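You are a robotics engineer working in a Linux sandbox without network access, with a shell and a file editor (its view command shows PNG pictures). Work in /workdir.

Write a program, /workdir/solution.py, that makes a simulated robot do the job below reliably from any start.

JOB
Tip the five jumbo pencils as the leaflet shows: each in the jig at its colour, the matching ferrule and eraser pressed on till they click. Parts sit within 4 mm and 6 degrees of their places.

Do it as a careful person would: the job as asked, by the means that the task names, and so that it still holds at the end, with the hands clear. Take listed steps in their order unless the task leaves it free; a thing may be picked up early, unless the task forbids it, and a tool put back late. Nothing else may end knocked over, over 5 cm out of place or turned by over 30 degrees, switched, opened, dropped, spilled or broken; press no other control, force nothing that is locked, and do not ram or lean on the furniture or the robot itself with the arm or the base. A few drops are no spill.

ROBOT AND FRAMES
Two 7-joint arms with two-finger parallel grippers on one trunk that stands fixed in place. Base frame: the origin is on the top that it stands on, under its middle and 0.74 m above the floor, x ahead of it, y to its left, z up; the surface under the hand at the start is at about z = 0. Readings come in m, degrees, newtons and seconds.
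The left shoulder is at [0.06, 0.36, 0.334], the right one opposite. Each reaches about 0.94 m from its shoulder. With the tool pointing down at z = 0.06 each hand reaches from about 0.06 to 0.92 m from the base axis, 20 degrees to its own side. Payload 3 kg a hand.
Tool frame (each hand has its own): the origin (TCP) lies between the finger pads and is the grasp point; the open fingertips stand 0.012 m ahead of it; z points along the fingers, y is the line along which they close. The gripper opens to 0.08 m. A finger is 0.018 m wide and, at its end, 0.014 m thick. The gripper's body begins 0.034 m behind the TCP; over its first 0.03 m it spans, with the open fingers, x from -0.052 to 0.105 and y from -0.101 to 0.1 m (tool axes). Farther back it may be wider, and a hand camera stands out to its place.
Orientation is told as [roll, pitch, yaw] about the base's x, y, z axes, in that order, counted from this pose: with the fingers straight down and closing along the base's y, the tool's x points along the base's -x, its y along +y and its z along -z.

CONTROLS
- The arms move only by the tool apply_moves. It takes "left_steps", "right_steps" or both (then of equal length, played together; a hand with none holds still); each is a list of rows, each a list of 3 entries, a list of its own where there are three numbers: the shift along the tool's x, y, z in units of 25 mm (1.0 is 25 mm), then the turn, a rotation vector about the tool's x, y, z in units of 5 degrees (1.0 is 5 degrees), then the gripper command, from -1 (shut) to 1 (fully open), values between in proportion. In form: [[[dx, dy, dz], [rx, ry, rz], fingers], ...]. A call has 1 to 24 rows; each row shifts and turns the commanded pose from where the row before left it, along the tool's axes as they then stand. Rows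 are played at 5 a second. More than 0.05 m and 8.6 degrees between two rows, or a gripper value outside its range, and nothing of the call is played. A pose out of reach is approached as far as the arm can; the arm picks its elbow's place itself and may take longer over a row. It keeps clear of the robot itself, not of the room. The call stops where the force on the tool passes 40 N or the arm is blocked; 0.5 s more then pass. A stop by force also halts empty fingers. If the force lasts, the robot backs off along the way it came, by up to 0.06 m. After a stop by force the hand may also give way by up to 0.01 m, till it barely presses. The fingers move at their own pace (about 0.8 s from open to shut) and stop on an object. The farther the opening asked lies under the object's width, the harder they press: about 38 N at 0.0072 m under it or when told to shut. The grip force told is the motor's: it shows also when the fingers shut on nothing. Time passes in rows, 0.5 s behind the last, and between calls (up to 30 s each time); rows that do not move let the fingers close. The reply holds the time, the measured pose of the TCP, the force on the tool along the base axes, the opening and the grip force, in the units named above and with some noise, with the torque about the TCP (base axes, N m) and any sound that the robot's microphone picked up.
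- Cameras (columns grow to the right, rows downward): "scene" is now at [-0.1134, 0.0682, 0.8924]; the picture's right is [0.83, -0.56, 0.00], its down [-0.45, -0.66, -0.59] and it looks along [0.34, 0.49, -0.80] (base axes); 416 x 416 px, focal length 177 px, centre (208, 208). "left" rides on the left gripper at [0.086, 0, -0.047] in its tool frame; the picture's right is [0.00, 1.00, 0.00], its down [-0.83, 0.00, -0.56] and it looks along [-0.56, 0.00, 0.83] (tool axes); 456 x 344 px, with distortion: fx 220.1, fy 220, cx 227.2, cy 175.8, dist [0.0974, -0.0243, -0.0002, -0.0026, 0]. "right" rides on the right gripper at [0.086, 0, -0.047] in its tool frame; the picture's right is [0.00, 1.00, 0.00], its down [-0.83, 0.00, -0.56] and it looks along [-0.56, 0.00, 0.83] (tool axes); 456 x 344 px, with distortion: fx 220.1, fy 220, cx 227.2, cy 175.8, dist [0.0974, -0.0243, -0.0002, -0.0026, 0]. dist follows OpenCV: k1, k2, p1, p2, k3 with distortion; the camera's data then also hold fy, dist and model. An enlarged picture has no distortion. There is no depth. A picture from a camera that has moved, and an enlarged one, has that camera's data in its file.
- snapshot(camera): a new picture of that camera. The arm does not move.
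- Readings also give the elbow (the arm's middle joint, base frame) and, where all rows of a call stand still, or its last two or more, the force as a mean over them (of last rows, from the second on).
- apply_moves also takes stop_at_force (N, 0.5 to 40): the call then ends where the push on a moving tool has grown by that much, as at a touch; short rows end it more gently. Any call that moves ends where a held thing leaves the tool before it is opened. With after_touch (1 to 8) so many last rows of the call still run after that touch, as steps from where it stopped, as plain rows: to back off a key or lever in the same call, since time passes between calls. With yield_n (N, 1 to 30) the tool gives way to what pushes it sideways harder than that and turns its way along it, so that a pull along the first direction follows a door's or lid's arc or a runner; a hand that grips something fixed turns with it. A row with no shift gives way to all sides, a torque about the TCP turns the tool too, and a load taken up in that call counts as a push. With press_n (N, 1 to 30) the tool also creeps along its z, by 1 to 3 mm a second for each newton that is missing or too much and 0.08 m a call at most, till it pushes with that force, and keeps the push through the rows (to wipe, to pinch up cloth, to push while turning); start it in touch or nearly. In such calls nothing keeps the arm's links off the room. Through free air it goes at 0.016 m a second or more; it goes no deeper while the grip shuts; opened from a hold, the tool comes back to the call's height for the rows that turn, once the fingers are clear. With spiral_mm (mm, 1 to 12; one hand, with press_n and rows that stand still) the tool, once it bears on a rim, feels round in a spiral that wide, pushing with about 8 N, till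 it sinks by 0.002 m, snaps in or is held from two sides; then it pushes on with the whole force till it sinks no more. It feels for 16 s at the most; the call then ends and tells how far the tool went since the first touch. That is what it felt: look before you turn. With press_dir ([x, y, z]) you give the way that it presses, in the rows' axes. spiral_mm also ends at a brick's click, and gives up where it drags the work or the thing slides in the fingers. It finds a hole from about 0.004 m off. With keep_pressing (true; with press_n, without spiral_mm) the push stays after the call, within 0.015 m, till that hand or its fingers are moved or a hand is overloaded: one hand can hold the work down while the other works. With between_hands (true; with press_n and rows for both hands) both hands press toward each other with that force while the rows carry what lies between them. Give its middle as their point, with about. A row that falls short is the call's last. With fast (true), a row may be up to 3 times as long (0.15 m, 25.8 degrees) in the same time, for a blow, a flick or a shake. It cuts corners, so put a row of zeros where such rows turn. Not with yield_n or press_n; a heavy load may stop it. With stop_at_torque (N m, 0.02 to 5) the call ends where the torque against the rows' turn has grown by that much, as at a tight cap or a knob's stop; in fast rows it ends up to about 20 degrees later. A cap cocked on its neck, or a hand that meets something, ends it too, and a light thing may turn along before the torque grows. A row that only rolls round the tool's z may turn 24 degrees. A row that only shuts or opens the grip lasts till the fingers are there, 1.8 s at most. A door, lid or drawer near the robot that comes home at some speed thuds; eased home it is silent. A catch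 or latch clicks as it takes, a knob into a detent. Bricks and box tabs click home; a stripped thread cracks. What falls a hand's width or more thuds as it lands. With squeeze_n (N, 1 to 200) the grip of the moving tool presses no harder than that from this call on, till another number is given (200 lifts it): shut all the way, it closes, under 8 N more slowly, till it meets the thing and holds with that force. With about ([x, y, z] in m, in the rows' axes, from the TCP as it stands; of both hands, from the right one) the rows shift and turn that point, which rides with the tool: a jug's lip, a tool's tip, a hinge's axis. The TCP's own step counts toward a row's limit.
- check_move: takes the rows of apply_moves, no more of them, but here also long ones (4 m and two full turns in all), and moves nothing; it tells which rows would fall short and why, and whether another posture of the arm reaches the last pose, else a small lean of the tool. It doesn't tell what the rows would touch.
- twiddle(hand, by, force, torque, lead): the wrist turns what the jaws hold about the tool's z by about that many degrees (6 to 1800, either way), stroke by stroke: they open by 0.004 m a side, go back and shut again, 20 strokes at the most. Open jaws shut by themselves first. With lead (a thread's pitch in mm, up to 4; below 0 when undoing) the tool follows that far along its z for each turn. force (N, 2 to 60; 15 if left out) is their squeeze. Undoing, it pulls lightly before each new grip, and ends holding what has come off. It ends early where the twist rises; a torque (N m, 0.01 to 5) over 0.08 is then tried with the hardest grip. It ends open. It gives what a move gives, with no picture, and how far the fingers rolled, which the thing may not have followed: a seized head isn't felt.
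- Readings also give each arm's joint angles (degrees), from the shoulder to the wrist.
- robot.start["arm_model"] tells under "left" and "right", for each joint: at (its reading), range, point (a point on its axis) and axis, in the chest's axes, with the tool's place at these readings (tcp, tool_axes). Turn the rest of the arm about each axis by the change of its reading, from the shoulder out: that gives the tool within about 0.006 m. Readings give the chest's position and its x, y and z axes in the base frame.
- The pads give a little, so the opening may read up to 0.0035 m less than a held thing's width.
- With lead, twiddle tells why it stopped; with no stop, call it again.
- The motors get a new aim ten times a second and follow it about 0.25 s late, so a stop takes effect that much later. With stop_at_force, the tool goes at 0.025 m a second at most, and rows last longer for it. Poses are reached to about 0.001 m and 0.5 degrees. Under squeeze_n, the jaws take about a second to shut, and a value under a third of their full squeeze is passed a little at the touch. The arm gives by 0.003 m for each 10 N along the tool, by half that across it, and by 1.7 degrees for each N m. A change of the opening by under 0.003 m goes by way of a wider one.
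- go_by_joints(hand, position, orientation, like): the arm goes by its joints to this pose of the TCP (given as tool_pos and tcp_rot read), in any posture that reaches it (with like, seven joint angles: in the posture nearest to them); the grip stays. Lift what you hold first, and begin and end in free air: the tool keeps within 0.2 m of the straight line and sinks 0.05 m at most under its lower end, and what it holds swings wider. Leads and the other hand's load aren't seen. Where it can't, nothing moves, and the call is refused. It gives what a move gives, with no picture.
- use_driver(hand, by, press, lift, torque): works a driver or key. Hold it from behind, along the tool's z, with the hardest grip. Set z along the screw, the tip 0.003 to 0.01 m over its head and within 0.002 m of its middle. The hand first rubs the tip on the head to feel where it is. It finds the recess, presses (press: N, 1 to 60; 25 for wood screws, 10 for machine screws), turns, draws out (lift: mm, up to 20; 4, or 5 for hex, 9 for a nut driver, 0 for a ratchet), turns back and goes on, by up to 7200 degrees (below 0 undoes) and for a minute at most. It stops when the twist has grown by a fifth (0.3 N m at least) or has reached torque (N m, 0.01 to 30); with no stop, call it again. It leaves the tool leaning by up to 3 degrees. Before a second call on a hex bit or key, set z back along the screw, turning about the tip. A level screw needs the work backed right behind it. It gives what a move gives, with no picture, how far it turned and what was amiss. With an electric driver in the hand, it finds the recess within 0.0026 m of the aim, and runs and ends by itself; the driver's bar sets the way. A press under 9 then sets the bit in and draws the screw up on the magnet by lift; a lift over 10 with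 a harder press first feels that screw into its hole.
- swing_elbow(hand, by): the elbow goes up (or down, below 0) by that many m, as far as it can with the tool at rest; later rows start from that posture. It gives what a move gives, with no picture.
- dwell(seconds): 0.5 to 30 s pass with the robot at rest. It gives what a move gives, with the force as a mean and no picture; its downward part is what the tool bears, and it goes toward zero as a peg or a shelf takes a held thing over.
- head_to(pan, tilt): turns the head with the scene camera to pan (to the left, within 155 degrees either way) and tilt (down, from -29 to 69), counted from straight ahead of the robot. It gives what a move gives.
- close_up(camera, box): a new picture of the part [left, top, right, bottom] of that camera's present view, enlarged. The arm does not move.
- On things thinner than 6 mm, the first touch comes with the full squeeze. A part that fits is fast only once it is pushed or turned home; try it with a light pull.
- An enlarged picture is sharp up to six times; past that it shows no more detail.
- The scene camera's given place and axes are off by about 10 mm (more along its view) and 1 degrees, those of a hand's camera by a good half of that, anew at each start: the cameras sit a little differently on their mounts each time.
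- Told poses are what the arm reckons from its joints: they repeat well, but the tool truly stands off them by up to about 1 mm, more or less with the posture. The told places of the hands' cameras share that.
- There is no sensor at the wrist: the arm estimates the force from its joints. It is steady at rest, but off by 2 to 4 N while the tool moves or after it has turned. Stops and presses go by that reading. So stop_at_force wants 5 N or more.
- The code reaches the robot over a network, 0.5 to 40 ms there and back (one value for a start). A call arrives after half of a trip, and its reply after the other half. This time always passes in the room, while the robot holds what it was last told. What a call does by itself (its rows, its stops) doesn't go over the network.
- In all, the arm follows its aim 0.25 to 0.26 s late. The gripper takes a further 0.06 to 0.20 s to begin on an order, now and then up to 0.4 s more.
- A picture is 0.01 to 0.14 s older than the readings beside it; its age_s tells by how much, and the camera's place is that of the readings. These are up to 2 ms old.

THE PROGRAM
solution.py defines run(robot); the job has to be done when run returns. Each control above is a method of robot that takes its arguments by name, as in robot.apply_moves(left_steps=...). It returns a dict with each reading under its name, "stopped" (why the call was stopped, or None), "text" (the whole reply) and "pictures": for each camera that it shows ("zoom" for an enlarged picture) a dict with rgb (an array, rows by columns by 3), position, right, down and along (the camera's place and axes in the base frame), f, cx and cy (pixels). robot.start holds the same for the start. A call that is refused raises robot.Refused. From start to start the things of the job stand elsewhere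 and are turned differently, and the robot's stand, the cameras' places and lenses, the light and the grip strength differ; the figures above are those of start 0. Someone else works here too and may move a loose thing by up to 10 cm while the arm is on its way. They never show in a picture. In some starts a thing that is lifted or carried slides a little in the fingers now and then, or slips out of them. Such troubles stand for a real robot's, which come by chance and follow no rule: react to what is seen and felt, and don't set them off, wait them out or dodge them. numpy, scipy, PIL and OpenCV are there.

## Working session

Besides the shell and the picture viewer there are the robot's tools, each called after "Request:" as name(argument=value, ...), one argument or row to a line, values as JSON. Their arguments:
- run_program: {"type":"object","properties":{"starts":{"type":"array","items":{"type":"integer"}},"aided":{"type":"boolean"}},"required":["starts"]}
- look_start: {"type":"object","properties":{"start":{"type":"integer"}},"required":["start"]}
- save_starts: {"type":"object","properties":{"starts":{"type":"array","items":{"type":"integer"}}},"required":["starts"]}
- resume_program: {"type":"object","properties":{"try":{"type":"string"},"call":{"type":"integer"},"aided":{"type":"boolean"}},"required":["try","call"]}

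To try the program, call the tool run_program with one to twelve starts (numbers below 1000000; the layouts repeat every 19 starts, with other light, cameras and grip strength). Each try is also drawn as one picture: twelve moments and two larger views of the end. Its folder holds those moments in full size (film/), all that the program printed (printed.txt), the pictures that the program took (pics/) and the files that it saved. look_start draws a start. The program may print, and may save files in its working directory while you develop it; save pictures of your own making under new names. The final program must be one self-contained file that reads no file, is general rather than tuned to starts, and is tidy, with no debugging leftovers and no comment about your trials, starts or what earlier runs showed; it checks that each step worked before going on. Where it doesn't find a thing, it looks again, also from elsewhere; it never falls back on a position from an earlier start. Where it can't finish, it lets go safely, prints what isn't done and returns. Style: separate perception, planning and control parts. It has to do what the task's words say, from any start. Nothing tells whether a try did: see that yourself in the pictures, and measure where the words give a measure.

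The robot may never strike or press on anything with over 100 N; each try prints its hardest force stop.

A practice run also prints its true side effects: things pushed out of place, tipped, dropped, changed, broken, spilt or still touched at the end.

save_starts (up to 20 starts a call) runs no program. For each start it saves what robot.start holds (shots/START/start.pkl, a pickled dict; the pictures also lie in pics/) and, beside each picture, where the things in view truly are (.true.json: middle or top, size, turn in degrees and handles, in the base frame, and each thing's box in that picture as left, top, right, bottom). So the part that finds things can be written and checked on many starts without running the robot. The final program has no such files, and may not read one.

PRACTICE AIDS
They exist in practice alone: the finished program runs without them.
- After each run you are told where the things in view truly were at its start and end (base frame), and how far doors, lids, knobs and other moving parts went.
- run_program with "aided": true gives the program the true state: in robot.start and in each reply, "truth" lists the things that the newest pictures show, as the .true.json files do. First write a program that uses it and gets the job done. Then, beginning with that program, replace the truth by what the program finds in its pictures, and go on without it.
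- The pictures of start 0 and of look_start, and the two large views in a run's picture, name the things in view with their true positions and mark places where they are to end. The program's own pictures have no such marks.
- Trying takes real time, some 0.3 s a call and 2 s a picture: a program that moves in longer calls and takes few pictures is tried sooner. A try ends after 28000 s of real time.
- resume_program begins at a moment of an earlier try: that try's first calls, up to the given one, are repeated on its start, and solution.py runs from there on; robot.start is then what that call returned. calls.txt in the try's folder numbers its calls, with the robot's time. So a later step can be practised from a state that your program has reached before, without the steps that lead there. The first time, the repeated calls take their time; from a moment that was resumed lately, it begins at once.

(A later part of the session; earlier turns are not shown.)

```bash
cd /workdir && cat src/5_*.py src/6_*.py
```

```text
# ======================================================================================
# Planning: where the arms may go, and how a part is gripped
# ======================================================================================

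TRAVEL_HEIGHT = 0.19    # what the hand and its load clear on their way, if they can
PLUMB_RISE = 0.03       # the hand stops this far over its goal for a look, then goes straight down
HAND_GAP = 0.0008
FOOT_GAP = -0.002       # by the robot's own guard, which is generous
ARM_GAPS = (0.012, 0.015, 0.03, 0.03)   # limb to things, hand to limb, wrist to trunk, arm to arm
TRAVEL_GAPS = (0.012, 0.008, 0.02, 0.015, 0.03, 0.045)   # all these gaps, on longer ways
PARKED = np.array([-40.0, -45.0, 0.0, 140.0, 0.0, 85.0, 0.0])


class Obstacles:
    """Solids, stacked for quick distance queries."""

    def __init__(self, solids):
        self._middle = np.array([s.pose.p for s in solids])[:, None]
        self._axes = np.array([s.pose.R for s in solids])
        self._half = np.array([s.half for s in solids], float)[:, None]
        self._radius = np.array([s.radius for s in solids])[:, None]

    def _distances(self, points, which=slice(None)):
        local = (points - self._middle[which]) @ self._axes[which]
        return rounded_box_distance(local, self._half[which], self._radius[which])

    def gaps(self, points, margins=0.0, reach=0.03):
        """The least gap between the points and each solid that may be within reach of them."""
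        centre = points.mean(0, keepdims=True)
        spread = np.max(np.linalg.norm(points - centre, axis=1) + margins)
        near = self._distances(centre)[:, 0] < spread + reach
        return (self._distances(points, near) - margins).min(1)


class Room:
    """The free space of one arm, with its fingers at some opening and perhaps a load."""

    def __init__(self, model, solids, other_arm, opening, load=None, shunned=(), barred=()):
        self.model = model
        self._obstacles = Obstacles(solids)
        self._other_arm = other_arm
        self._shunned = shunned   # tool poses that have been tried in vain
        self._barred = barred     # tool poses that this arm has failed to reach
        self._points, self._margins = hand_points(round(opening, 3))
        if load is not None:
            heights = np.linspace(0.007, load.part.kind.length - 0.007, 14)
            self._points = np.vstack([self._points, load.grip.apply(np.outer(heights, UP))])
            self._margins = np.r_[self._margins, np.full(len(heights), 0.007)]

    def lowest(self, tool):
        return (tool.apply(self._points)[:, 2] - self._margins).min()

    def hand_gaps(self, tool):
        return self._obstacles.gaps(tool.apply(self._points), self._margins)

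    def hand_gap(self, tool):
        return self.hand_gaps(tool).min(initial=self.lowest(tool))

    def foot_gap(self, tool):
        centres = tool.apply(GUARDED[:, :3])
        return min((foot.distance(centres) - GUARDED[:, 3]).min() for foot in self.model.feet)

    def crowding(self, tool):
        """A cost that grows as things come close to the hand; infinite if they would touch."""
        foot_gap = self.foot_gap(tool)
        if foot_gap < FOOT_GAP or any(_likeness(tool, old) > 0.98 for old in self._barred):
            return np.inf
        gaps = self.hand_gaps(tool)
        if gaps.min(initial=self.lowest(tool)) < HAND_GAP:
            return np.inf
        tight, near = (np.sum(np.maximum(0, 1 - gaps / reach) ** 2) for reach in (0.008, 0.03))
        likeness = sum(_likeness(tool, old) for old in self._shunned)
        return 4 * tight + near + 1000 * max(0, 0.004 - foot_gap) + 3.5 * likeness

    def arm_gaps(self, joints):
        """The gaps that a posture leaves, in the order of ARM_GAPS."""
        centres, radii = self.model.balls(joints)
        hand = self.model.tool(joints).apply(self._points[::2]), self._margins[::2]
        trunk, wrist = self.model.TRUNK, self.model.WRIST
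        limb = centres[trunk.stop:], radii[trunk.stop:]
        return np.array([
            self._obstacles.gaps(*limb).min(initial=(limb[0][:, 2] - limb[1]).min()),
            _ball_gap(hand, (centres[:wrist.start], radii[:wrist.start])),
            _ball_gap((centres[wrist], radii[wrist]), (centres[trunk], radii[trunk])),
            min(_ball_gap(hand, self._other_arm), _ball_gap(limb, self._other_arm))])

    def posture(self, tool, near=None):
        """A clear posture for a tool pose: an easy one, or one that follows on from `near`."""
        if self.hand_gap(tool) < HAND_GAP or self.foot_gap(tool) < FOOT_GAP:
            return None
        options = self.model.postures(tool, margin=6.0 if near is None else 3.0)
        cost = self.strain(options)
        if near is not None:
            change = joint_distance(options, near)
            options, cost = options[change < 35], (cost + change / 10)[change < 35]
        return next((joints for joints in options[np.argsort(cost)[:24:2]]
                     if (self.arm_gaps(joints) > ARM_GAPS).all()), None)

    def strain(self, joints):
        """How awkward a posture is: near its limits, twisted, across, stretched or folded."""
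        cramped = np.maximum(0, 1 - self.model.slack(joints) / 25) ** 2
        twisted = (joints[..., 2] / 70) ** 2 + (joints[..., 4] / 90) ** 2
        beyond = np.maximum(0, (joints[..., [0, 3, 5]] - (45, 100, 20)) * (1, -1, -1) / 25) ** 2
        return 3 * cramped.sum(-1) + twisted + beyond.sum(-1)

    def unease(self, joints):
        """The strain of a posture, and a cost for coming near the other arm."""
        return self.strain(joints) + 100 * max(0, 0.055 - self.arm_gaps(joints)[-1])

    def lookouts(self, tool, joints):
        """Poses left and right of a tool pose, from which the camera sees what is under it."""
        across = tool.R[:, 1]
        back = 0.03 * max(0, unit(tool.R @ CAMERA_MOUNT.p)[2]) * np.cross(across, UP)
        shares = (1, 0.7) if self.lowest(tool) > 0.1 else ()
        for share, rise in itertools.product(shares, (0, 0.015, 0.03)):
            tools = [tool.shifted(share * (back + across * aside) + UP * rise)
                     for aside in np.linspace(-0.025, 0.025, 5)]
            if all(self.hand_gap(each) > 0.005 and self.posture(each, joints) is not None
                   for each in tools):
                return tools[::4]
        return [tool]

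    def climb(self, joints, height, drift):
        """The posture after the tool has risen as much of that height as it can, and the rise."""
        start, risen = self.model.tool(joints), 0.0
        for rise in np.linspace(PLUMB_RISE, height, 2 + int(height / 0.025)):
            higher = self.posture(raised(start, rise, drift), near=joints)
            if higher is None:
                break
            joints, risen = higher, rise
        return joints, risen

    def route(self, start, goal):
        """Postures that lead from start to goal on straight lines in joint space."""
        def gaps_at(joints):
            tool = self.model.tool(joints)
            return np.r_[self.hand_gap(tool), self.foot_gap(tool), self.arm_gaps(joints)]

        def is_free(joints):
            wanted = [gaps + 0.0005 * joint_distance(joints, end) for end, gaps in ends]
            return self.model.tool(joints).R[2, 2] < 0.1 \
                and (gaps_at(joints) > np.min([TRAVEL_GAPS, *wanted], axis=0)).all()

        ends = [(joints, gaps_at(joints) - 0.002) for joints in (start, goal)]
        for stops in self._detours(start, goal):
            legs = list(zip([start] + stops, stops + [goal]))
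            if all(map(is_free, itertools.chain(stops, *(_samples(a, b) for a, b in legs)))):
                return [stop for a, b in legs
                        for stop in np.linspace(a, b, 2 + int(joint_distance(a, b) / 45))[1:]]
        raise NoWay("no free way for the arm")

    def _detours(self, start, goal):
        yield []
        for rise in (0.06, 0.12, 0.2):
            higher = [self.posture(self.model.tool(q).shifted(UP * rise)) for q in (start, goal)]
            higher = [q for q in higher if q is not None]
            yield from ([q] for q in higher)
            yield higher
        chance = np.random.default_rng(0)
        low, high = (self.model.limits + (10, -10)).T
        for spread in np.linspace(8, 45, 400):
            for around in ([(start + goal) / 2], [start, goal]):
                yield [np.clip(q + chance.normal(0, spread, 7), low, high) for q in around]


def _samples(start, goal):
    """Postures between two others, spread out at first and then filling in."""
    samples = np.linspace(start, goal, 3 + int(joint_distance(start, goal) / 1.5))[1:-1]
    return itertools.chain(*(samples[first::4] for first in (3, 1, 2, 0)))


def _likeness(tool, other):
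    """One for the same tool pose, falling to nought as it is turned further from it."""
    same_place = np.linalg.norm(tool.p - other.p) < 0.02
    return same_place * max(0, 1 - np.linalg.norm(tool.R - other.R) / 1.2)


def _ball_gap(some, others):
    return (cdist(some[0], others[0]) - some[1][:, None] - others[1]).min()


def joint_distance(a, b):
    """The largest change of a joint, counting less for those that move the hand less."""
    return (np.abs(a - b) * (1, 1, 1, 1, 0.6, 0.6, 0.4)).max(-1)


def raised(tool, rise, drift):
    """A tool pose on the way up: plumb at first, then drifting sideways as it rises."""
    return tool.shifted(UP * rise + drift * max(0, rise - PLUMB_RISE))


def viewpoint(target, yaw, pitch, distance):
    """The tool pose from which the hand camera looks straight at a point."""
    axes = tool_axes(yaw, pitch)
    return Pose(target - axes @ CAMERA_MOUNT.apply(UP * distance), axes)


def station(ahead, across):
    """The tool pose from which the hand camera looks down on the bench from high up."""
    return viewpoint(np.array([ahead, across, 0]), 0, 34, 0.43)


def calibration_postures(room, target, count=9):
    """Postures from which the camera sees a point in ways that differ as much as possible."""
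    for distances, step, most in (((0.27, 0.35, 0.43), 30, 1.5), ((0.3, 0.37, 0.44, 0.5), 15, 3)):
        tools = [viewpoint(target, yaw, pitch, distance) for distance in distances
                 for yaw in range(-180, 180, step) for pitch in (0, 20, 40, 55)]
        options = [(tool, room.posture(tool)) for tool in tools if room.hand_gap(tool) > 0.02]
        options = [(tool, q) for tool, q in options if q is not None and room.unease(q) < most]
        if len(options) > count:
            break
    chosen = options[:1]
    while len(chosen) < min(count, len(options)):
        chosen.append(max(options, key=lambda option: min(
            np.linalg.norm(option[0].R - tool.R) for tool, _ in chosen)))
    return sorted((q for _, q in chosen), key=lambda q: q[-1])


# --- Grips, and the ways down to a part and to its seat

APPROACH_OPENING = 0.026
UPRIGHT_SLANTS = (0, 12, -12, 25, -25, 38, 46, 51, 54)
RIGHTING_SLANTS = (-42, -48, -55, -63, 63, -72, 72)
LYING_SLANTS = (90, -78, 78, -63, 63, -48, 48)


@dataclass
class Load:
    part: Part
    grip: Pose   # the part's pose in the tool frame


@dataclass
class Descent:
    """A tool pose, and the posture above it from which the tool goes down."""
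    tool: Pose
    hover: np.ndarray
    cost: float


def grip_pose(kind, slant, lying, bare, aside=0.0):
    """A part between the pads, slanted against the fingers, with its foot sticking out."""
    axes = tool_axes(0, slant).T
    out = -axes[:, 2]
    side = 1 if out[0] > 0 else -1
    through = np.array([aside, 0, 0.004])
    if lying:
        lowest_corner = np.array([-side * FINGER_HALF_WIDTH, 0, FINGERTIP])
        through = lowest_corner + side * np.cross(Y, out) * (kind.radius - 0.0015)
    to_edges = ((side * FINGER_HALF_WIDTH, 0, FINGERTIP) - through)[::2]
    in_pads = (np.abs(to_edges) / np.maximum(np.abs(out[::2]), 1e-6)).min()
    return Pose(through + out * (in_pads + bare + 0.0025 * min(1, abs(slant) / 35)), axes)


def grips(part, for_seating):
    """The ways of holding a part as it stands or lies."""
    kind = part.kind
    if part.upright and not part.inverted:
        return [grip_pose(kind, slant, False, kind.bare, aside) for slant in UPRIGHT_SLANTS
                for aside in ((0,) if for_seating else (0, 0.004, -0.004))]
    if for_seating or part.inverted:
        return [grip_pose(kind, slant, True, kind.bare) for slant in RIGHTING_SLANTS]
    return list(fetching_grips(kind, 360 // len(part.poses)))


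def fetching_grips(kind, most_skew):
    """Grips that only serve to shift a lying part: a tip may also be held askew or end to end."""
    middle = Pose(UP * kind.length / 2)
    offsets = np.linspace(-0.054, 0.054, 7) if kind is PENCIL else (0, 0.005, -0.005, 0.009, -0.009)
    for slant, offset in itertools.product(LYING_SLANTS, offsets):
        at_middle = grip_pose(kind, slant, True, kind.length / 2 - 0.012 + offset) @ middle
        inside = min(FINGER_HALF_WIDTH - abs(at_middle.p[0]), FINGERTIP - at_middle.p[2])
        for skew in range(0, most_skew, 180 if kind is PENCIL else 10):
            if kind is PENCIL or inside > (0.002 if 10 < skew % 90 < 80 else -0.001):
                yield Pose(at_middle.p, at_middle.R @ turn(X, skew)) @ middle.inverse()


def tight_grips(part):
    """More grips to fetch a part with: shallower ones, and ones with it nearer to one finger."""
    kind = part.kind
    if part.upright and not part.inverted:
        choices = [grip_pose(kind, slant, False, bare, aside) for slant in range(-27, 56, 2)
                   for bare in (kind.bare, min(kind.bare + 0.004, kind.length - 0.007))
                   for aside in (0, 0.004)]
    else:
        choices = [grip.shifted(UP * out) for grip in grips(part, False) for out in (0, 0.002)]
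    return [grip.shifted(Y * aside) for grip in choices for aside in (0, 0.0035, -0.0035)]


def pared(solid, bench):
    """A solid with no more margin round it than a careful move needs."""
    if solid in MAST:
        return solid
    if solid in bench.clutter:
        return replace(solid, half=tuple(np.subtract(solid.half, (0.01, 0.01, 0.018)).clip(0)))
    return Solid(solid.pose, tuple(solid.half - UP * 0.002),
                 solid.radius - 0.0045 * (solid.top > 0.1))


def is_askew(grip):
    return abs(grip.R[1, 2]) > 0.1


def opening_for(grip):
    """How wide the fingers stand while they pass a part."""
    return APPROACH_OPENING + min(0.008, 0.02 * abs(grip.R[1, 2]))


def tools_around(poses, grip):
    """The tool poses that hold a part at these poses in this grip, closing along a level line."""
    return [Pose(pose.p, pose.R @ spin) @ grip.inverse() for pose in poses
            for spin in turn(UP, range(0, 360, 10 if pose.R[2, 2] > UPRIGHT else 180))]


def tool_on(poses, grip, planned):
    """A planned tool pose, moved to where the part or its seat has now been seen."""
    return min(tools_around(poses, grip), key=lambda tool: np.linalg.norm(tool.R - planned.R))


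def between_pads(part, tool, opening, planned):
    """How a part sits in the tool once the fingers have centred it, foot and top as planned."""
    middle, axis = tool.inverse().apply(part.middle) * (1, 0, 1), part.axis @ tool.R
    askew = opening > 2 * part.kind.radius + 0.001
    axis = unit(axis * (1, askew, 1)) * np.sign(axis @ planned.R[:, 2])
    level = unit(np.cross(axis, planned.R[:, 0]))
    return Pose(middle - axis * part.kind.length / 2,
                np.column_stack([np.cross(level, axis), level, axis]))


def search_pattern(kind, tool, spin):
    """Shifts at which to feel for a seat; a long part strays most along the pads."""
    steps = [(0, 0), (1, 0), (-1, 0), (0, 1), (0, -1)] + [(2, 0), (-2, 0)] * (kind is PENCIL)
    across = turn(UP, spin) @ unit(tool.R[:, 1] * (1, 1, 0))
    return np.array(steps) @ [np.cross(across, UP), across] * kind.play


def best_descent(room, poses, grip, budget=np.inf):
    """The roomiest and easiest descent to a part at one of these poses; None if over budget."""
    options = [(room.crowding(tool) + (angle_between(tool.R[:, 2], -UP) / 45) ** 2, tool)
               for tool in tools_around(poses, grip)]
    best = None
    for cost, tool in sorted(options, key=lambda option: option[0]):
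        joints = room.posture(tool) if cost < budget else None
        if joints is None:
            continue
        below = room.unease(joints)
        wanted = TRAVEL_HEIGHT + np.linalg.norm(grip.p) - tool.p[2]
        outward = unit((tool.p - room.model.shoulder) * (1, 1, 0))
        for lean in (0, 0.4, 0.8):
            if cost + lean + below < budget:
                hover, rise = room.climb(joints, wanted, lean * outward)
                whole = cost + lean + max(below, room.unease(hover)) + 20 * (wanted - rise)
                if rise >= min(0.06, wanted) and whole < budget:
                    best, budget = Descent(tool, hover, whole), whole - 0.05
    return best


def free_places(solids, kind, lying, around, models, count=7):
    """Poses for a part, standing or lying, on the clearest spots within each arm's reach."""
    obstacles = Obstacles(solids)
    spots = [np.array([x, around[1] + y, 0.0])
             for x in np.arange(0.18, 0.47, 0.02) for y in np.arange(-0.5, 0.5, 0.02)]

    def room_at(spot):
        low, high = (obstacles.gaps((spot + UP * height)[None], reach=0.17).min(initial=0.17)
                     for height in (0.005, 0.1))
        return min(low - kind.length / 2, 0.4 * high) - 0.03 * np.linalg.norm(spot - around)

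    chosen = []
    for spot in sorted(spots, key=room_at, reverse=True):
        if all(np.linalg.norm(spot - other) > 0.09 for other in chosen) and any(
                arm.is_handy(spot) and sum(map(arm.is_handy, chosen)) < count for arm in models):
            chosen.append(spot)
    poses = [Pose(spot) for spot in chosen]
    if lying:
        poses = [Pose(spot + UP * kind.radius - axis * kind.length / 2, axes_along(axis))
                 for spot in chosen for axis in turn(UP, range(0, 360, 30)) @ X]
    spine = np.outer(np.linspace(0, kind.length, 12), UP)
    return [pose for pose in poses if obstacles.gaps(pose.apply(spine)).min(initial=1) > 0.02]


@dataclass
class Move:
    """A part to pick, by which arm and how, and the places to leave it at (none for its seat)."""
    part: Part
    side: str
    grip: Pose
    descent: Descent
    cost: float
    places: list = None


def easy_cost(part):
    """Where seating a part costs more than this, other moves that may ease it come first."""
    return 7.0 if part.upright else 10.0


class Planner:
    """Decides which part is to go where next."""

    def __init__(self, bench, models):
        self.bench = bench
        self.models = models
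        self.shunned = []   # the tool poses of attempts that have not succeeded
        self._barred = {side: [] for side in models}
        self._shifts = Counter()
        self._later_costs = {}

    def room(self, side, solids, opening=APPROACH_OPENING, load=None):
        """An arm's room while the other one is parked."""
        other = next(model for name, model in self.models.items() if name != side)
        return Room(self.models[side], solids, other.balls(PARKED), opening, load,
                    self.shunned, self._barred[side])

    def next_move(self, due):
        """A move that seats one of the parts that are due, or that makes way for that."""
        move = next(filter(None, self._moves(due)), None)
        if move is None:
            raise Mishap(f"there is no way to grip the {due[0]}")
        self._shifts[move.part] += bool(move.places)
        return move

    def rule_out(self, move):
        """Take note that the arm did not get to the beginning of this move."""
        self._barred[move.side].append(move.descent.tool)
        self._shifts[move.part] -= 0.75 * bool(move.places)

    def places(self, part, lying):
        solids = self.bench.solids([part]) + self.bench.seated_solids(part)
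        return free_places(solids, part.kind, lying, self.bench.jig.p, self.models.values())

    def _moves(self, due):
        """Moves in their order of preference, with None for those that are not possible."""
        yield from (self._aside(part, np.inf) for part in due if part.inverted)
        due = [part for part in due if not part.inverted]
        if any(part.kind is PENCIL for part in due):
            yield from self._precautions()
        for share in (1, 1.5, np.inf):
            for part in due:
                yield self._seating(part, self.bench.solids([part]), share * easy_cost(part))
            for part in due + self.bench.tips_near(due):
                yield self._aside(part, share * easy_cost(part) - 2)
        yield from (self._aside(part, np.inf, tight=True) for part in due)

    def _precautions(self):
        """Moves of the tips that will be hard to get at once the pencils stand in the jig."""
        tips = sorted(self.bench.loose_tips(), key=self._later_cost)
        trapped = [tip for tip in tips if np.isinf(self._later_cost(tip))]
        yield from (self._aside(tip, self._later_cost(tip)) for tip in tips
                    if self._later_cost(tip) > easy_cost(tip))
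        yield from (self._aside(tip, 2 * easy_cost(tip)) for tip in self.bench.tips_near(trapped))
        yield from (self._aside(tip, np.inf, tight=True) for tip in trapped)

    def _picks(self, part, choices, solids, budget, spread=3):
        """Each arm's easiest beginnings of a move, with one of these grips."""
        easiest = []
        for side in self.models:
            picks, limit = [], budget
            for grip in choices:
                room, doubt = self.room(side, solids, opening_for(grip)), 3 * is_askew(grip)
                if descent := best_descent(room, part.poses, grip, limit - doubt):
                    picks.append(Move(part, side, grip, descent, descent.cost + doubt))
                    limit = min(limit, picks[-1].cost + spread)
            easiest += sorted(picks, key=lambda pick: pick.cost)[:14]
        return sorted(easiest, key=lambda pick: pick.cost)

    def _complete(self, picks, places, solids, budget):
        """The easiest whole move that begins with one of these picks; None if over budget."""
        best = None
        for pick in picks:
            room = self.room(pick.side, solids, opening_for(pick.grip))
            goals = places or [self.bench.seat(pick.part)]
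            if put := best_descent(room, goals, pick.grip, budget - pick.cost):
                best = replace(pick, cost=pick.cost + put.cost, places=places)
                budget = best.cost - 0.1
        return best

    def _seating(self, part, solids, budget):
        picks = self._picks(part, grips(part, True), solids, budget, spread=np.inf)
        return self._complete(picks, None, solids, budget)

    def _later_solids(self, part):
        """What may stand around a part by the time it is due."""
        gone = [p for p in self.bench.parts if p.fitted or p.kind.seat < part.kind.seat]
        return self.bench.solids([part, *gone]) + self.bench.seated_solids(part)

    def _later_cost(self, tip):
        """What it will cost to seat a tip from where it is now."""
        if tip.pose not in self._later_costs:
            moves = (self._seating(tip, self._later_solids(tip), share * easy_cost(tip))
                     for share in (1, 2))
            self._later_costs[tip.pose] = next((move.cost for move in moves if move), np.inf)
        return self._later_costs[tip.pose]

    def _rated_places(self, part):
        """Free places for a part, each with the cost of seating the part from there."""
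        there = [replace(part, pose=place)
                 for place in self.places(part, part.inverted or not part.upright)]
        costs = {moved.pose: np.inf for moved in there}
        for side, sample in itertools.product(self.models, there[:1]):
            room = self.room(side, self._later_solids(part))
            puts = {grip: put.cost for grip in grips(sample, True)
                    if (put := best_descent(room, [self.bench.seat(part)], grip))}
            for grip, moved in itertools.product(sorted(puts, key=puts.get)[:5:2], there):
                if pick := best_descent(room, moved.poses, grip, costs[moved.pose] - puts[grip]):
                    costs[moved.pose] = pick.cost + puts[grip]
        return costs

    def _aside(self, part, budget, tight=False):
        """A move to a free place from which the part is easy to seat."""
        if self._shifts[part] >= (1 if np.isfinite(budget) else 9):
            return None
        solids = self.bench.solids([part])
        if tight:
            slim = [pared(solid, self.bench) for solid in solids]
            picks = self._picks(part, tight_grips(part), slim, budget)
        else:
            picks = self._picks(part, grips(part, False), solids, budget)
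        costs = self._rated_places(part) if picks else {}
        least = min(costs.values(), default=0)
        choices = ([place for place in costs if costs[place] <= least + slack]
                   for slack in (1.5, 4, budget))
        return next(filter(None, (self._complete(picks, places, solids, budget)
                                  for places in choices if places)), None)
```

```bash
cd /workdir && cat src/7_*.py src/8_*.py
```

```text
# ======================================================================================
# Control: one arm with its gripper and its camera
# ======================================================================================

class Arm:
    ROW_SHIFT = 0.025
    ROW_TURN = 5.0
    ROWS_PER_CALL = 24

    def __init__(self, robot, side, readings):
        self.side = side
        self.model = ArmModel(readings["arm_model"][side], readings["chest position"])
        self.lens = Lens()
        self.load = None
        self.clicked = False
        self.hover = None           # the pose in free air from which the hand has gone down
        self._robot = robot
        self._readings = readings   # shared by both arms
        self._camera = readings["pictures"][side]
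        self._fingers = 1.0
        self._offsets = []          # of the tool's place as the pictures tell it from its reading

    def _reading(self, name):
        return np.array(self._readings[f"{self.side}_{name}"], float)

    @property
    def tool(self):
        turned = Rotation.from_euler("xyz", self._reading("tcp_rot"), degrees=True)
        offset = np.median(self._offsets or [np.zeros(3)], axis=0) + UP * self.lens.level
        return Pose(self._reading("tool_pos") + offset, turned.as_matrix() @ TOOL_DOWN)

    @property
    def load_pose(self):
        return self.tool @ self.load.grip

    @property
    def joints(self):
        return self._reading("joint angles")

    @property
    def opening(self):
        return float(self._reading("opening"))

    def holds(self, kind, grip):
        """Whether the opening is that of such a part in that grip."""
        widest = np.hypot(2 * kind.radius, kind.length * is_askew(grip))
        return 2 * kind.radius - 0.005 < self.opening < widest + 0.002

    def has_load(self):
        return self.load is not None and self.holds(self.load.part.kind, self.load.grip)

    def _ask(self, control, **arguments):
        try:
            return control(**arguments)
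        except self._robot.Refused as refusal:
            raise Mishap(f"the {self.side} arm refused: {refusal}") from refusal

    def _command(self, control, **arguments):
        reply = self._ask(control, **arguments)
        self._readings.update(reply)
        self.clicked |= any(sound in str(reply.get("heard")) for sound in ("snap", "click"))
        return reply

    def _row(self, shift=(0, 0, 0), twist=(0, 0, 0)):
        return [np.divide(shift, self.ROW_SHIFT).tolist(), np.divide(twist, self.ROW_TURN).tolist(),
                self._fingers]

    def _rows_to(self, goal, step):
        start = self.tool
        shift = goal.p - start.p
        twist = Rotation.from_matrix(start.R.T @ goal.R).as_rotvec()
        count = 1 + int(max(np.linalg.norm(shift) / step,
                            np.degrees(np.linalg.norm(twist)) / self.ROW_TURN))
        count = min(count, self.ROWS_PER_CALL - 1)
        axes = start.R @ Rotation.from_rotvec(np.outer(np.arange(count) / count, twist)).as_matrix()
        return [self._row(shift @ now / count, np.degrees(twist) / count) for now in axes]

    def _play(self, rows, **options):
        return self._command(self._robot.apply_moves, **{f"{self.side}_steps": rows}, **options)

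    def _check(self, reply):
        if reply["stopped"]:
            raise Mishap(f"the {self.side} arm stopped: {reply['stopped']}")

    def _go(self, rows):
        self._check(self._play(rows + [self._row()]))

    def follow(self, postures):
        """Go by the joints through these postures."""
        self.hover = None
        for joints in postures:
            tool = self.model.tool(joints)
            angles = Rotation.from_matrix(tool.R @ TOOL_DOWN).as_euler("xyz", degrees=True)
            try:
                reply = self._command(self._robot.go_by_joints, hand=self.side,
                                      position=tool.p.tolist(), orientation=angles.tolist(),
                                      like=joints.tolist())
            except Mishap:
                self._trace(joints)
            else:
                self._check(reply)
        self._go([])
        self.hover = self.tool

    def _trace(self, goal):
        """Lead the tool, step by step, along the way that it would take by the joints."""
        count = 2 + int(joint_distance(self.joints, goal) / 6)
        for joints in np.linspace(self.joints, goal, count)[1:]:
            self.glide(self.model.tool(joints))
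            astray = self.model.balls(self.joints)[0] - self.model.balls(joints)[0]
            if np.linalg.norm(astray[self.model.WRIST], axis=1).max() > 0.04:
                raise Mishap(f"the {self.side} arm strays from its way")

    def can_descend(self, goal):
        """Whether the arm can go straight to a point over this pose, and then down to it."""
        rows = self._rows_to(goal.shifted(UP * PLUMB_RISE), 0.02)
        rows.append(self._row(-UP * PLUMB_RISE @ goal.R))
        reply = self._ask(self._robot.check_move, **{f"{self.side}_steps": rows})
        return "fall short" not in reply["text"]

    def glide(self, goal):
        """Go straight to a pose."""
        self.head_for(goal)
        if np.linalg.norm(self.tool.p - goal.p) > 0.006:
            raise NoWay(f"the {self.side} arm fell short")

    def head_for(self, goal):
        """Go straight to a pose, or as near to it as the arm gets."""
        self._go(self._rows_to(goal, 0.02))

    def edge(self, shift):
        """Shift slowly without turning; it is a mishap to be stopped before the very end."""
        goal = self.tool.p + shift
        allowance = 0.003 if self.probe(shift) else 0.006
        if np.linalg.norm(self.tool.p - goal) > allowance:
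            raise Mishap(f"the {self.side} hand was stopped on its way down")

    def probe(self, shift):
        """Shift slowly without turning; tells whether something was touched on the way."""
        rows = self._rows_to(self.tool.shifted(shift), 0.003) + [self._row()]
        return bool(self._play(rows, stop_at_force=9)["stopped"])

    def lift(self, height=PLUMB_RISE):
        """Go gently straight up, out of a hole or away from a part."""
        self._play(self._rows_to(self.tool.shifted(UP * height), 0.005), stop_at_force=20)

    def lower(self, depth, aside=(0, 0, 0)):
        """Shift aside, then go down slowly by that depth at most; tells whether it touched."""
        down = self._rows_to(self.tool.shifted(-UP * depth), 0.0015)
        return bool(self._play([self._row(aside @ self.tool.R)] + down, stop_at_force=7)["stopped"])

    def press(self, force):
        """Press straight down with a set force."""
        self._play([self._row()] * 12, press_n=force, press_dir=(-UP @ self.tool.R).tolist())

    def set_fingers(self, opening):
        fingers = float(2 * opening / FULL_OPENING - 1)
        if fingers != self._fingers:
            self._fingers = fingers
            self._play([self._row()] * 4)

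    def picture(self, box=(0, 0, 1, 1)):
        """An enlarged picture; the box is given in fractions of the camera's view."""
        height, width = self._camera["rgb"].shape[:2]
        box = np.multiply(box, (width, height, width, height)).tolist()
        shot = self._ask(self._robot.close_up, camera=self.side, box=box)["pictures"]["zoom"]
        axes = Rotation.from_matrix(np.column_stack([shot["right"], shot["down"], shot["along"]]))
        told = Pose(np.array(shot["position"]), axes.as_matrix())
        self._offsets.append((told @ CAMERA_MOUNT.inverse()).p - self._reading("tool_pos"))
        return View(np.asarray(shot["rgb"], np.uint8), shot["f"],
                    np.array([shot["cx"], shot["cy"]]) - 0.5, told, self.lens, self.opening)

    def picture_of(self, points, border):
        """An enlarged picture of these points and a border around them."""
        local = (self.tool @ CAMERA_MOUNT @ self.lens.correction).inverse().apply(points)
        scale = self._camera["f"] / np.maximum(local[:, 2:], 0.03)
        pixels = local[:, :2] * scale + (self._camera["cx"], self._camera["cy"])
        low, high = (pixels - border * scale).min(0), (pixels + border * scale).max(0)
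        size = np.array(self._camera["rgb"].shape[1::-1])
        half = np.clip(((high - low) / size).max(), 1 / 6, 1) / 2
        middle = np.clip((low + high) / 2 / size, half, 1 - half)
        return self.picture(np.r_[middle - half, middle + half].clip(0, 1))

    def panorama(self):
        """The camera's whole view, three times as sharp as a single picture."""
        wide = self.picture()
        if self.lens.gains is None:
            self.lens.gains = grey_balance(wide.rgb)
        edges = ((0, 0.35), (0.32, 0.68), (0.65, 1))
        tiles = [self.picture((left, top, right, bottom))
                 for left, right in edges for top, bottom in edges]
        return stitch(wide, tiles, 3)


# ======================================================================================
# The job
# ======================================================================================

TRIES = 9                 # setbacks after which a part is given up
TENON_OPENING = 0.01      # below this, the fingers hold a pencil by its bare end
ERASER_OPENING = 0.0112   # below this, a tip in the fingers is an eraser; above it, a ferrule


class Job:
    def __init__(self, robot):
        readings = dict(robot.start)
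        self.arms = [Arm(robot, side, readings) for side in ("left", "right")]
        self.bench = Bench([Part(kind, colour) for kind in KINDS for colour in COLOURS])
        self.jigs = {}      # the jig's pose as each calibrated arm reckons it
        self.done = set()   # the parts that have been fitted and then seen in their seats
        self.setbacks = Counter()
        self.planner = Planner(self.bench, {arm.side: arm.model for arm in self.arms})

    # --- Getting about

    def other(self, arm):
        return next(a for a in self.arms if a is not arm)

    def nearer_arm(self, across):
        return self.arms[int(across < 0)]

    def travel(self, arm, joints, keep_out=()):
        """Park the other arm and bring this one to a posture."""
        for mover, goal in ((self.other(arm), PARKED), (arm, joints)):
            if mover is arm or joint_distance(mover.joints, goal) > 12:
                still = self.other(mover)
                room = Room(mover.model, self.bench.solids() + list(keep_out),
                            still.model.balls(still.joints), mover.opening, mover.load)
                mover.follow(room.route(mover.joints, goal))

    def visit(self, arm, postures, keep_out=()):
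        """Yields at each of these postures that the arm gets to."""
        for joints in postures:
            try:
                self.travel(arm, joints, keep_out)
            except Mishap as mishap:
                print(f"Leaving out a viewpoint: {mishap}")
            else:
                yield

    def withdraw(self, arm):
        """Open a hand that holds nothing, and raise it to where it came down from."""
        if not arm.has_load():
            arm.load = None
            arm.set_fingers(APPROACH_OPENING)
        if arm.hover is not None and arm.hover.p[2] - arm.tool.p[2] > 0.02:
            arm.lift()
            arm.head_for(arm.hover)

    # --- Getting to know the bench

    def look_down(self, ahead, across, keep_out=(), arm=None):
        """A view of the bench around a point, in a list; an empty one if it is out of reach."""
        arm = arm or self.nearer_arm(across)
        arm.set_fingers(FULL_OPENING)
        room = self.planner.room(arm.side, self.bench.solids() + list(keep_out), FULL_OPENING)
        joints = room.posture(station(ahead, across))
        if joints is None:
            return []
        return [arm.panorama() for _ in self.visit(arm, [joints], keep_out)]

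    def survey(self, keep_out=(), wider=0.0):
        stations = zip(itertools.cycle((0.25, 0.42)), np.arange(0.35 + wider, -0.5 - wider, -0.1))
        return [view for ahead, aside in stations
                for view in self.look_down(ahead, self.bench.jig.p[1] + aside, keep_out)]

    def get_ready(self):
        """Raise the hands, find the jig, calibrate the cameras and find everything else."""
        for arm in self.arms:
            arm.head_for(arm.tool.shifted(UP * (0.40 - arm.tool.p[2])))
            out = arm.tool.p - arm.model.shoulder
            bearing = np.clip(np.degrees(np.arctan2(out[1], out[0])), -30, 30)
            arm.head_for(Pose(arm.model.shoulder + turn(UP, bearing) @ (0.37, 0, 0.07), arm.tool.R))
        unknown = [Solid.slab(Pose(X), (3, 3, 0.28))]
        for spot in itertools.product((0.3, 0.4), (0.15, -0.15, 0.45, -0.45, 0.3, 0, -0.3)):
            self.bench.jig = find_jig(self.look_down(*spot, unknown))
            if self.bench.jig:
                break
        else:
            raise Mishap("the jig was not found")
        views = self.survey(unknown)
        for arm in self.arms[::-1]:
            own = [view for view in views if view.lens is arm.lens]
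            self.calibrate(arm, own + self.look_down(0.3, arm.model.side * 0.1, unknown, arm))
        self.bench.jig = self.jigs[self.nearer_arm(self.bench.jig.p[1])]
        read_bench(views, self.bench)

    def calibrate(self, arm, views):
        jig = self.bench.jig
        unknown = [Solid.slab(Pose(X), (3, 3, 0.16)),
                   Solid.slab(Pose(X * (jig.p[0] + 0.6)), (1, 3, 0.27))]
        labels = jig.apply([jig_point(colour, LABEL_OFFSET) for colour in COLOURS])
        room = self.planner.room(arm.side, self.bench.solids() + unknown, FULL_OPENING)
        postures = calibration_postures(room, labels.mean(0))
        close_views = [arm.picture_of(labels, 0.04) for _ in self.visit(arm, postures, unknown)]
        self.travel(arm, PARKED, unknown)
        self.jigs[arm] = calibrate(arm.lens, views + close_views, views, jig)

    def look_again(self, wider=0.0):
        """Empty the hands and survey the bench afresh; gives the parts seen in their seats."""
        self.empty_hands()
        return read_bench(self.survey(wider=wider), self.bench)

    # --- Keeping an eye on a part

    def watch(self, arm, part, views):
        """Look at a part where it ought to be, if that is in view, and correct its pose."""
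        if part.fitted or part.stacked:
            leeway = MATE
        else:
            leeway = LYING if not part.upright else LEANING if part.kind is PENCIL else STANDING
        spine = np.linspace(part.at(max(0, part.span[0])), part.ends[1], 5)
        view = arm.picture_of(spine, 0.025)
        if view.sees(spine).mean() < 0.5:
            return
        if fit_rod([view], part.kind, part.colour, part.pose, leeway, part.span).match < 0.18:
            raise Mishap(f"the {part} is not where it was")
        views.append(view)
        seen = fit_rod(views, part.kind, part.colour, part.pose, leeway, part.span)
        part.pose = self.bench.rested(part.kind, seen.pose)

    def pinpoint(self, arm, part, views):
        """Watch a part under the hand from both sides, where there is room for that."""
        room = self.planner.room(arm.side, self.bench.solids(), arm.opening, arm.load)
        for lookout in room.lookouts(arm.tool, arm.joints):
            arm.head_for(lookout)
            self.watch(arm, part, views)

    def watch_load(self, arm):
        """Check that the load is still there, and correct how it sits in the fingers."""
        part, grip = arm.load.part, arm.load.grip
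        if not arm.has_load():
            raise Mishap(f"the {part} slipped out")
        upright_pencil = part.kind is PENCIL and arm.load_pose.R[2, 2] > UPRIGHT
        if upright_pencil and arm.opening < TENON_OPENING:
            grip = grip @ Pose(UP * (np.linalg.norm(grip.p) - PENCIL.length - 0.008))
        view = arm.picture_of((arm.tool @ grip).apply(np.outer((0, part.kind.bare), UP)), 0.02)
        if upright_pencil:
            grip = grip @ Pose(-UP * pencil_slide(view, view.tool @ grip))
        seen = fit_rod([view], part.kind, part.colour, view.tool @ grip, HELD, (-1, part.kind.bare))
        if seen.match > 0.5:
            grip = between_pads(replace(part, pose=seen.pose), view.tool, arm.opening, grip)
        arm.load.grip = grip

    # --- Handling a part

    def hover(self, arm, descent):
        self.planner.shunned.append(descent.tool)
        self.travel(arm, descent.hover)
        if not arm.can_descend(descent.tool):
            raise NoWay(f"the {arm.side} arm does not reach down")

    def rise(self, arm):
        """Go back up from a descent that has served its purpose."""
        arm.head_for(arm.hover)
        self.planner.shunned.pop()

    def grasp(self, arm, part, grip, goal):
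        arm.edge(goal.p - arm.tool.p)
        arm.set_fingers(0)
        if not arm.holds(part.kind, grip):
            raise Mishap(f"the fingers missed the {part}")
        arm.load = Load(part, between_pads(part, arm.tool, arm.opening, grip))

    def pick(self, arm, part, grip, descent):
        arm.set_fingers(opening_for(grip))
        self.hover(arm, descent)
        room, views = self.planner.room(arm.side, self.bench.solids([part]), arm.opening), []
        for look in (self.watch, self.pinpoint):
            look(arm, part, views)
            goal = tool_on(part.poses, grip, descent.tool)
            if room.hand_gap(goal) < min(0, room.hand_gap(descent.tool)) - 0.002:
                raise Mishap(f"there is no room to grip the {part}")
            arm.glide(goal.shifted(UP * PLUMB_RISE))
        self.grasp(arm, part, grip, goal)
        part.note(arm.load_pose)
        part.pose = None
        arm.lift()
        self.rise(arm)
        self.watch_load(arm)

    def carry(self, arm, goals):
        """Bring the load over the best of these goals; gives the tool's pose for that goal."""
        room = self.planner.room(arm.side, self.bench.solids(), opening_for(arm.load.grip))
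        descent = best_descent(room, goals, arm.load.grip)
        if descent is None:
            raise Mishap(f"there is no room to put the {arm.load.part} down")
        self.hover(arm, descent)
        return descent.tool

    def let_go(self, arm, pose):
        """Leave the load at that pose, and see that it stays."""
        load, arm.load = arm.load, None
        load.part.pose = pose
        arm.set_fingers(opening_for(load.grip))
        arm.lift()
        self.watch(arm, load.part, [])

    def line_up(self, arm):
        """Bring the load plumb over its hole or its mate; gives the pose that it is to end in."""
        part, kind = arm.load.part, arm.load.part.kind
        seat = Pose(self.jigs[arm].apply(jig_point(part.colour, height=kind.seat)))
        goal = self.carry(arm, [seat])
        above = UP * (kind.entry + PLUMB_RISE)
        arm.glide(goal.shifted(above))
        for mate in self.bench.stack(part)[-1:]:
            mate.pose = seat.shifted(UP * (mate.kind.seat - kind.seat))
            self.pinpoint(arm, mate, [])
            seat = Pose(mate.ends[1] - UP * kind.entry)
        self.watch_load(arm)
        arm.glide(tool_on([seat], arm.load.grip, goal).shifted(above))
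        return seat

    def insert(self, arm, aims):
        """Lower the load's foot to one of these points after another, till it clears the rim."""
        part, kind, opening = arm.load.part, arm.load.part.kind, arm.opening
        arm.probe(aims[0] + UP * (kind.entry + 0.005) - arm.load_pose.p)
        for aim in aims:
            rest = aim - arm.load_pose.p
            arm.lower(0.001 - rest[2], aside=rest * (1, 1, 0))
            if arm.has_load() and (arm.clicked or arm.load_pose.p[2] - aim[2] < kind.slide):
                return
            if arm.opening < opening - 0.0015:
                raise Mishap(f"the {part} slipped")
            arm.lift(0.006)
        raise Mishap(f"the {part} did not go home")

    def press_afresh(self, arm, part, grip):
        """Take a new hold of a tip that has settled loose in its seat, and press it again."""
        self.grasp(arm, part, grip, tool_on(part.poses, grip, arm.tool).shifted(UP * 0.001))
        arm.press(11)
        part.fitted, part.sense = arm.clicked, 1 if arm.clicked else -1
        self.let_go(arm, part.pose)

    def mount(self, arm, spin):
        """Put the load in its seat, and press a tip till it clicks.

        A tip that goes right home and stays silent is the wrong way up; it is left there, loose.
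        """
        part, grip = arm.load.part, arm.load.grip
        seat = self.line_up(arm)
        arm.clicked = False
        self.insert(arm, seat.p + search_pattern(part.kind, arm.tool, spin))
        if not arm.clicked and part.kind is not PENCIL:
            arm.press(9)
        if not arm.clicked and arm.load_pose.p[2] < seat.p[2] - 0.008:
            raise Mishap(f"the {part} went past its seat")
        part.fitted = arm.clicked or part.kind is PENCIL
        self.let_go(arm, seat)
        if not part.fitted:
            self.press_afresh(arm, part, grip)
        self.rise(arm)

    def set_down(self, arm, places):
        goal = self.carry(arm, [place.shifted(UP * 0.004) for place in places])
        place = goal @ arm.load.grip
        self.watch_load(arm)
        arm.glide(tool_on([place], arm.load.grip, goal).shifted(UP * PLUMB_RISE))
        rest = 0 if place.R[2, 2] > UPRIGHT else arm.load.part.kind.radius
        arm.lower(arm.load_pose.p[2] - rest + 0.001)
        self.let_go(arm, arm.load_pose)
        self.rise(arm)

    def persist(self, arm, step, variants):
        """Try a step in each of its variants till it works, as long as the hand has its load."""
        for variant in variants[:-1]:
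            try:
                return step(arm, variant)
            except Mishap as mishap:
                self.withdraw(arm)
                if arm.load is None:
                    raise
                print(f"Trying again: {mishap}")
        return step(arm, variants[-1])

    def empty_hands(self):
        for arm in self.arms:
            self.withdraw(arm)
        for arm in self.arms:
            if arm.load is not None:
                places = [place for lying in (False, True)
                          for place in self.planner.places(arm.load.part, lying)]
                self.persist(arm, self.set_down, [[place.shifted(UP * slack) for place in places]
                                                  for slack in (0, 0.005, 0.01)])

    # --- The steps of the leaflet

    def carry_out(self, move):
        self.empty_hands()
        arm = next(arm for arm in self.arms if arm.side == move.side)
        self.pick(arm, move.part, move.grip, move.descent)
        if move.places:
            self.persist(arm, self.set_down, [move.places] * 3)
        elif move.part.kind in (PENCIL, ERASER if arm.opening < ERASER_OPENING else FERRULE):
            self.persist(arm, self.mount, (0, 30, -30, 60))
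        else:
            raise Mishap(f"what looked like the {move.part} does not feel like it")

    def assemble(self):
        """Fit all pencils, then all ferrules, then all erasers; after a setback, look afresh."""
        setbacks, stale = self.setbacks, False
        while ready := [part for part in self.bench.ready_parts() if setbacks[part] < TRIES]:
            due = sorted((p for p in ready if p.kind is ready[0].kind), key=lambda p: setbacks[p])
            part, move = due[0], None
            try:
                if stale:
                    self.look_again(wider=0.07 * setbacks[part] if part.pose is None else 0)
                    stale = False
                    continue
                found = [p for p in due if p.pose is not None]
                if not found:
                    raise Mishap(f"the {part} has not been found")
                move = self.planner.next_move(found)
                part = move.part
                self.carry_out(move)
            except Mishap as mishap:
                print(f"Setback: {mishap}")
                if isinstance(mishap, NoWay) and move and not any(arm.load for arm in self.arms):
                    self.planner.rule_out(move)
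                    setbacks[part] += 0.25
                else:
                    setbacks[part] += 1 if move else 2
                    stale = True

    def work(self):
        try:
            self.get_ready()
        except Mishap as mishap:
            print(f"Starting over: {mishap}")
            self.get_ready()
        for _ in range(2):
            if len(self.done) < len(self.bench.parts):
                self.assemble()
                self.done = {part for part in self.look_again() if part.fitted}

    def stand_back(self):
        """Let go of anything that is still held, and park both arms."""
        self.empty_hands()
        self.travel(min(self.arms, key=lambda arm: joint_distance(arm.joints, PARKED)), PARKED)


def run(robot):
    job = Job(robot)
    for step in (job.work, job.stand_back):
        try:
            step()
        except Mishap as mishap:
            print(f"Cannot go on: {mishap}")
    undone = [str(part) for part in job.bench.parts if part not in job.done]
    if undone:
        print("Not fitted, or not seen in place:", ", ".join(undone))
    else:
        print("All five pencils stand in the jig with their ferrules and erasers clicked on.")
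```

```bash
cd /workdir && ls runs | grep 109; cat runs/*start109/printed.txt | tail -40; cat dev/ld.py; python dev/t8.py /tmp/109_9.pkl
```

```text
039_start109
Setback: the red ferrule slipped out
Setback: the yellow ferrule slipped out
Setback: the left arm stopped: stopped (left hand): the held thing left the tool; the commanded pose is now the measured one
Setback: the green ferrule has not been found
Setback: there is no way to grip the green ferrule
Setback: there is no way to grip the green ferrule
Setback: there is no way to grip the green ferrule
Not fitted, or not seen in place: green ferrule, green eraser
import glob,pickle,sys,time
for _f in sorted(glob.glob('src/*.py')): exec(compile(open(_f).read(),_f,'exec'))
LAY=pickle.load(open('dev/layouts.pkl','rb'))
def load(path,corr=True,pick=None):
    D=pickle.load(open(path+'/views.pkl','rb')); D=pick(D) if pick else D; L={'left':Lens(),'right':Lens()}; out=[]
    for d in D:
        l=Lens() if corr else L[d['side']]; l.gains=d['gains']
        if corr: l.correction=Pose(*d['corr']); l.level=d.get('level',0)
        v=View(cv2.imdecode(d['png'],1),d['f'],d['centre'],Pose(*d['told']),l,d['opening']); v.d=d; out.append(v)
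    return out
def show(ims,cols,scale=1.0,gamma=1.0):
    h=max(i.shape[0] for i in ims); w=max(i.shape[1] for i in ims); rows=-(-len(ims)//cols); o=np.zeros((rows*h,cols*w,3),np.uint8)
    for k,i in enumerate(ims):
        if i.ndim==2: i=np.dstack([i]*3)
        o[k//cols*h:k//cols*h+i.shape[0],k%cols*w:k%cols*w+i.shape[1]]=i
    o=(255*(o/255.)**gamma).astype(np.uint8)
    cv2.imwrite('pics/m.png',cv2.resize(o,None,fx=scale,fy=scale,interpolation=cv2.INTER_AREA)[...,::-1])
PAL=dict(red=(255,0,0),wood=(160,110,60),yellow=(255,255,0),green=(0,255,0),blue=(0,90,255),purple=(220,0,255))
def paint(v):
    o=v.rgb//3
    for c,m in v.masks.items(): o[m]=PAL[c]
    return o
def loadcal(path):
    V=load(path,False); rough=find_jig([v for v in V if v.d['tag']=='survey'])
    for side in('right','left'):
        vs=[v for v in V if v.d['side']==side and v.d['tag'] in('survey','cal')]; j=calibrate(vs[0].lens,vs,[v for v in V if v.d['side']==side and v.d['tag'] in('survey','first','fingers')],rough)
    return V,j
def load14(s):
    V=load('runs/014_start%d'%s,False); p,R,L=pickle.load(open('dev/cal14.pkl','rb'))[s]
    for v in V: c=L[v.d['side']]; v.lens.correction=Pose(c[0],c[1]); v.lens.level=c[2]
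    return [v for v in V if v.d['tag']=='survey'],Bench([Part(k,c) for k in(PENCIL,FERRULE,ERASER) for c in COLOURS],Pose(p,R))
TN={'pencil':'jumbo pencil','ferrule':'ferrule','eraser':'eraser plug'}
def draw_bench(V,b):
    top=TopView(V); w=[top._layer(v,v.unhidden,0.01) for v in V]
    im=(sum(top._layer(v,v.rgb,0.01)*x[...,None] for v,x in zip(V,w))/np.maximum(sum(w),1)[...,None]).astype(np.uint8)
    for S,col in((b.leaflets,(255,0,0)),(b.trays+b.jig_solids(),(0,255,0)),(b.clutter,(0,255,255)),([p.solid() for p in b.parts if p.pose is not None],(255,255,255))):
        for s in S:
            cs=contours(top.cover([s],0)); cv2.polylines(im,cs,True,col)
            if S is b.clutter: cv2.putText(im,'%d'%(s.top*1000),tuple(cs[0][0].tolist()),0,0.35,col)
    return im[30:380]
def score(b,T):
    out=[]
    for p in b.parts:
        if p.pose is None: out.append(str(p)+' MISSING'); continue
        t=min([t for t in T if t['name']==TN[p.kind.name]],key=lambda t:np.linalg.norm(t['centre']-p.middle))
        out.append('%s%s %.1f/%d%s'%(p.colour[0],p.kind.name[0],np.linalg.norm(t['centre']-p.middle)*1000,getattr(p,'match',0)*100,('' if p.upright else 'L')+('!' if p.upright==(t['tilt']>45) else '')))
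    return ' '.join(out)
def draw_fit(v,kind,colour,pose,span=(-1,1),size=300,pad=0.012):
    P=pose.apply(np.outer(np.clip(span,0,kind.length),UP)); px=v.project(P); c=px.mean(0); h=np.abs(px-c).max()+pad*v.f/v.depth(P).min(); k=size/2/h
    M=np.array([[k,0,size/2-k*c[0]],[0,k,size/2-k*c[1]]]); im=cv2.warpAffine(np.clip(v.rgb*v.lens.gains,0,255).astype(np.uint8),M,(size,size))
    for _e in find_edges([v],kind,colour,pose,span,0.003):
        pts,n,off=_e.points,_e.normals,_e.offsets
        W=pose.apply(pts); a=v.project(W); e=a+n*(off*v.f/v.depth(W))[:,None]
        for p,q in zip(a,e):
            cv2.circle(im,tuple((M@np.r_[p,1]).round().astype(int).tolist()),0,(255,255,255))
            if np.isfinite(q[0]): cv2.circle(im,tuple((M@np.r_[q,1]).round().astype(int).tolist()),1,(0,255,255))
    return im

def load_bench(path):
    d=pickle.load(open(path,'rb')); sol=lambda S:[Solid(Pose(p,R),h,r) for p,R,h,r in S]
    b=Bench([Part(k,c) for k in KINDS for c in COLOURS],Pose(*d['jig']),sol(d['leaflets']),sol(d['trays']),sol(d['clutter']))
    b.trays=[replace(t,radius=0.0005) for t in b.trays]
    for p,(ps,f) in zip(b.parts,d['parts']): p.pose=ps and Pose(*ps); p.fitted=f
    return b
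KN={k.name:k for k in KINDS}

def terr(v,kind,pose):
    T=[t for t in v.d['truth'] or [] if t['name']==TN[kind.name]]
    if not T: return np.full(3,np.nan),None
    m=pose.apply(UP*kind.length/2); t=min(T,key=lambda t:np.linalg.norm(t['centre']-m)); side=v.tool.R[:,1]
    return ((m-t['centre'])@np.column_stack([np.cross(UP,side),side,UP])*1000).round(1),t

def survey_of(path,n):
    def pick(D):
        calls=sorted({d['call'] for d in D if d['tag']=='survey'}); return [d for d in D if d['tag']=='survey' and d['call']==calls[n-1]]
    return load(path,True,pick)
/tmp/109_9.pkl 11s FAIL there is no way to grip the green ferrule, ge:L -140/12 2.5
```

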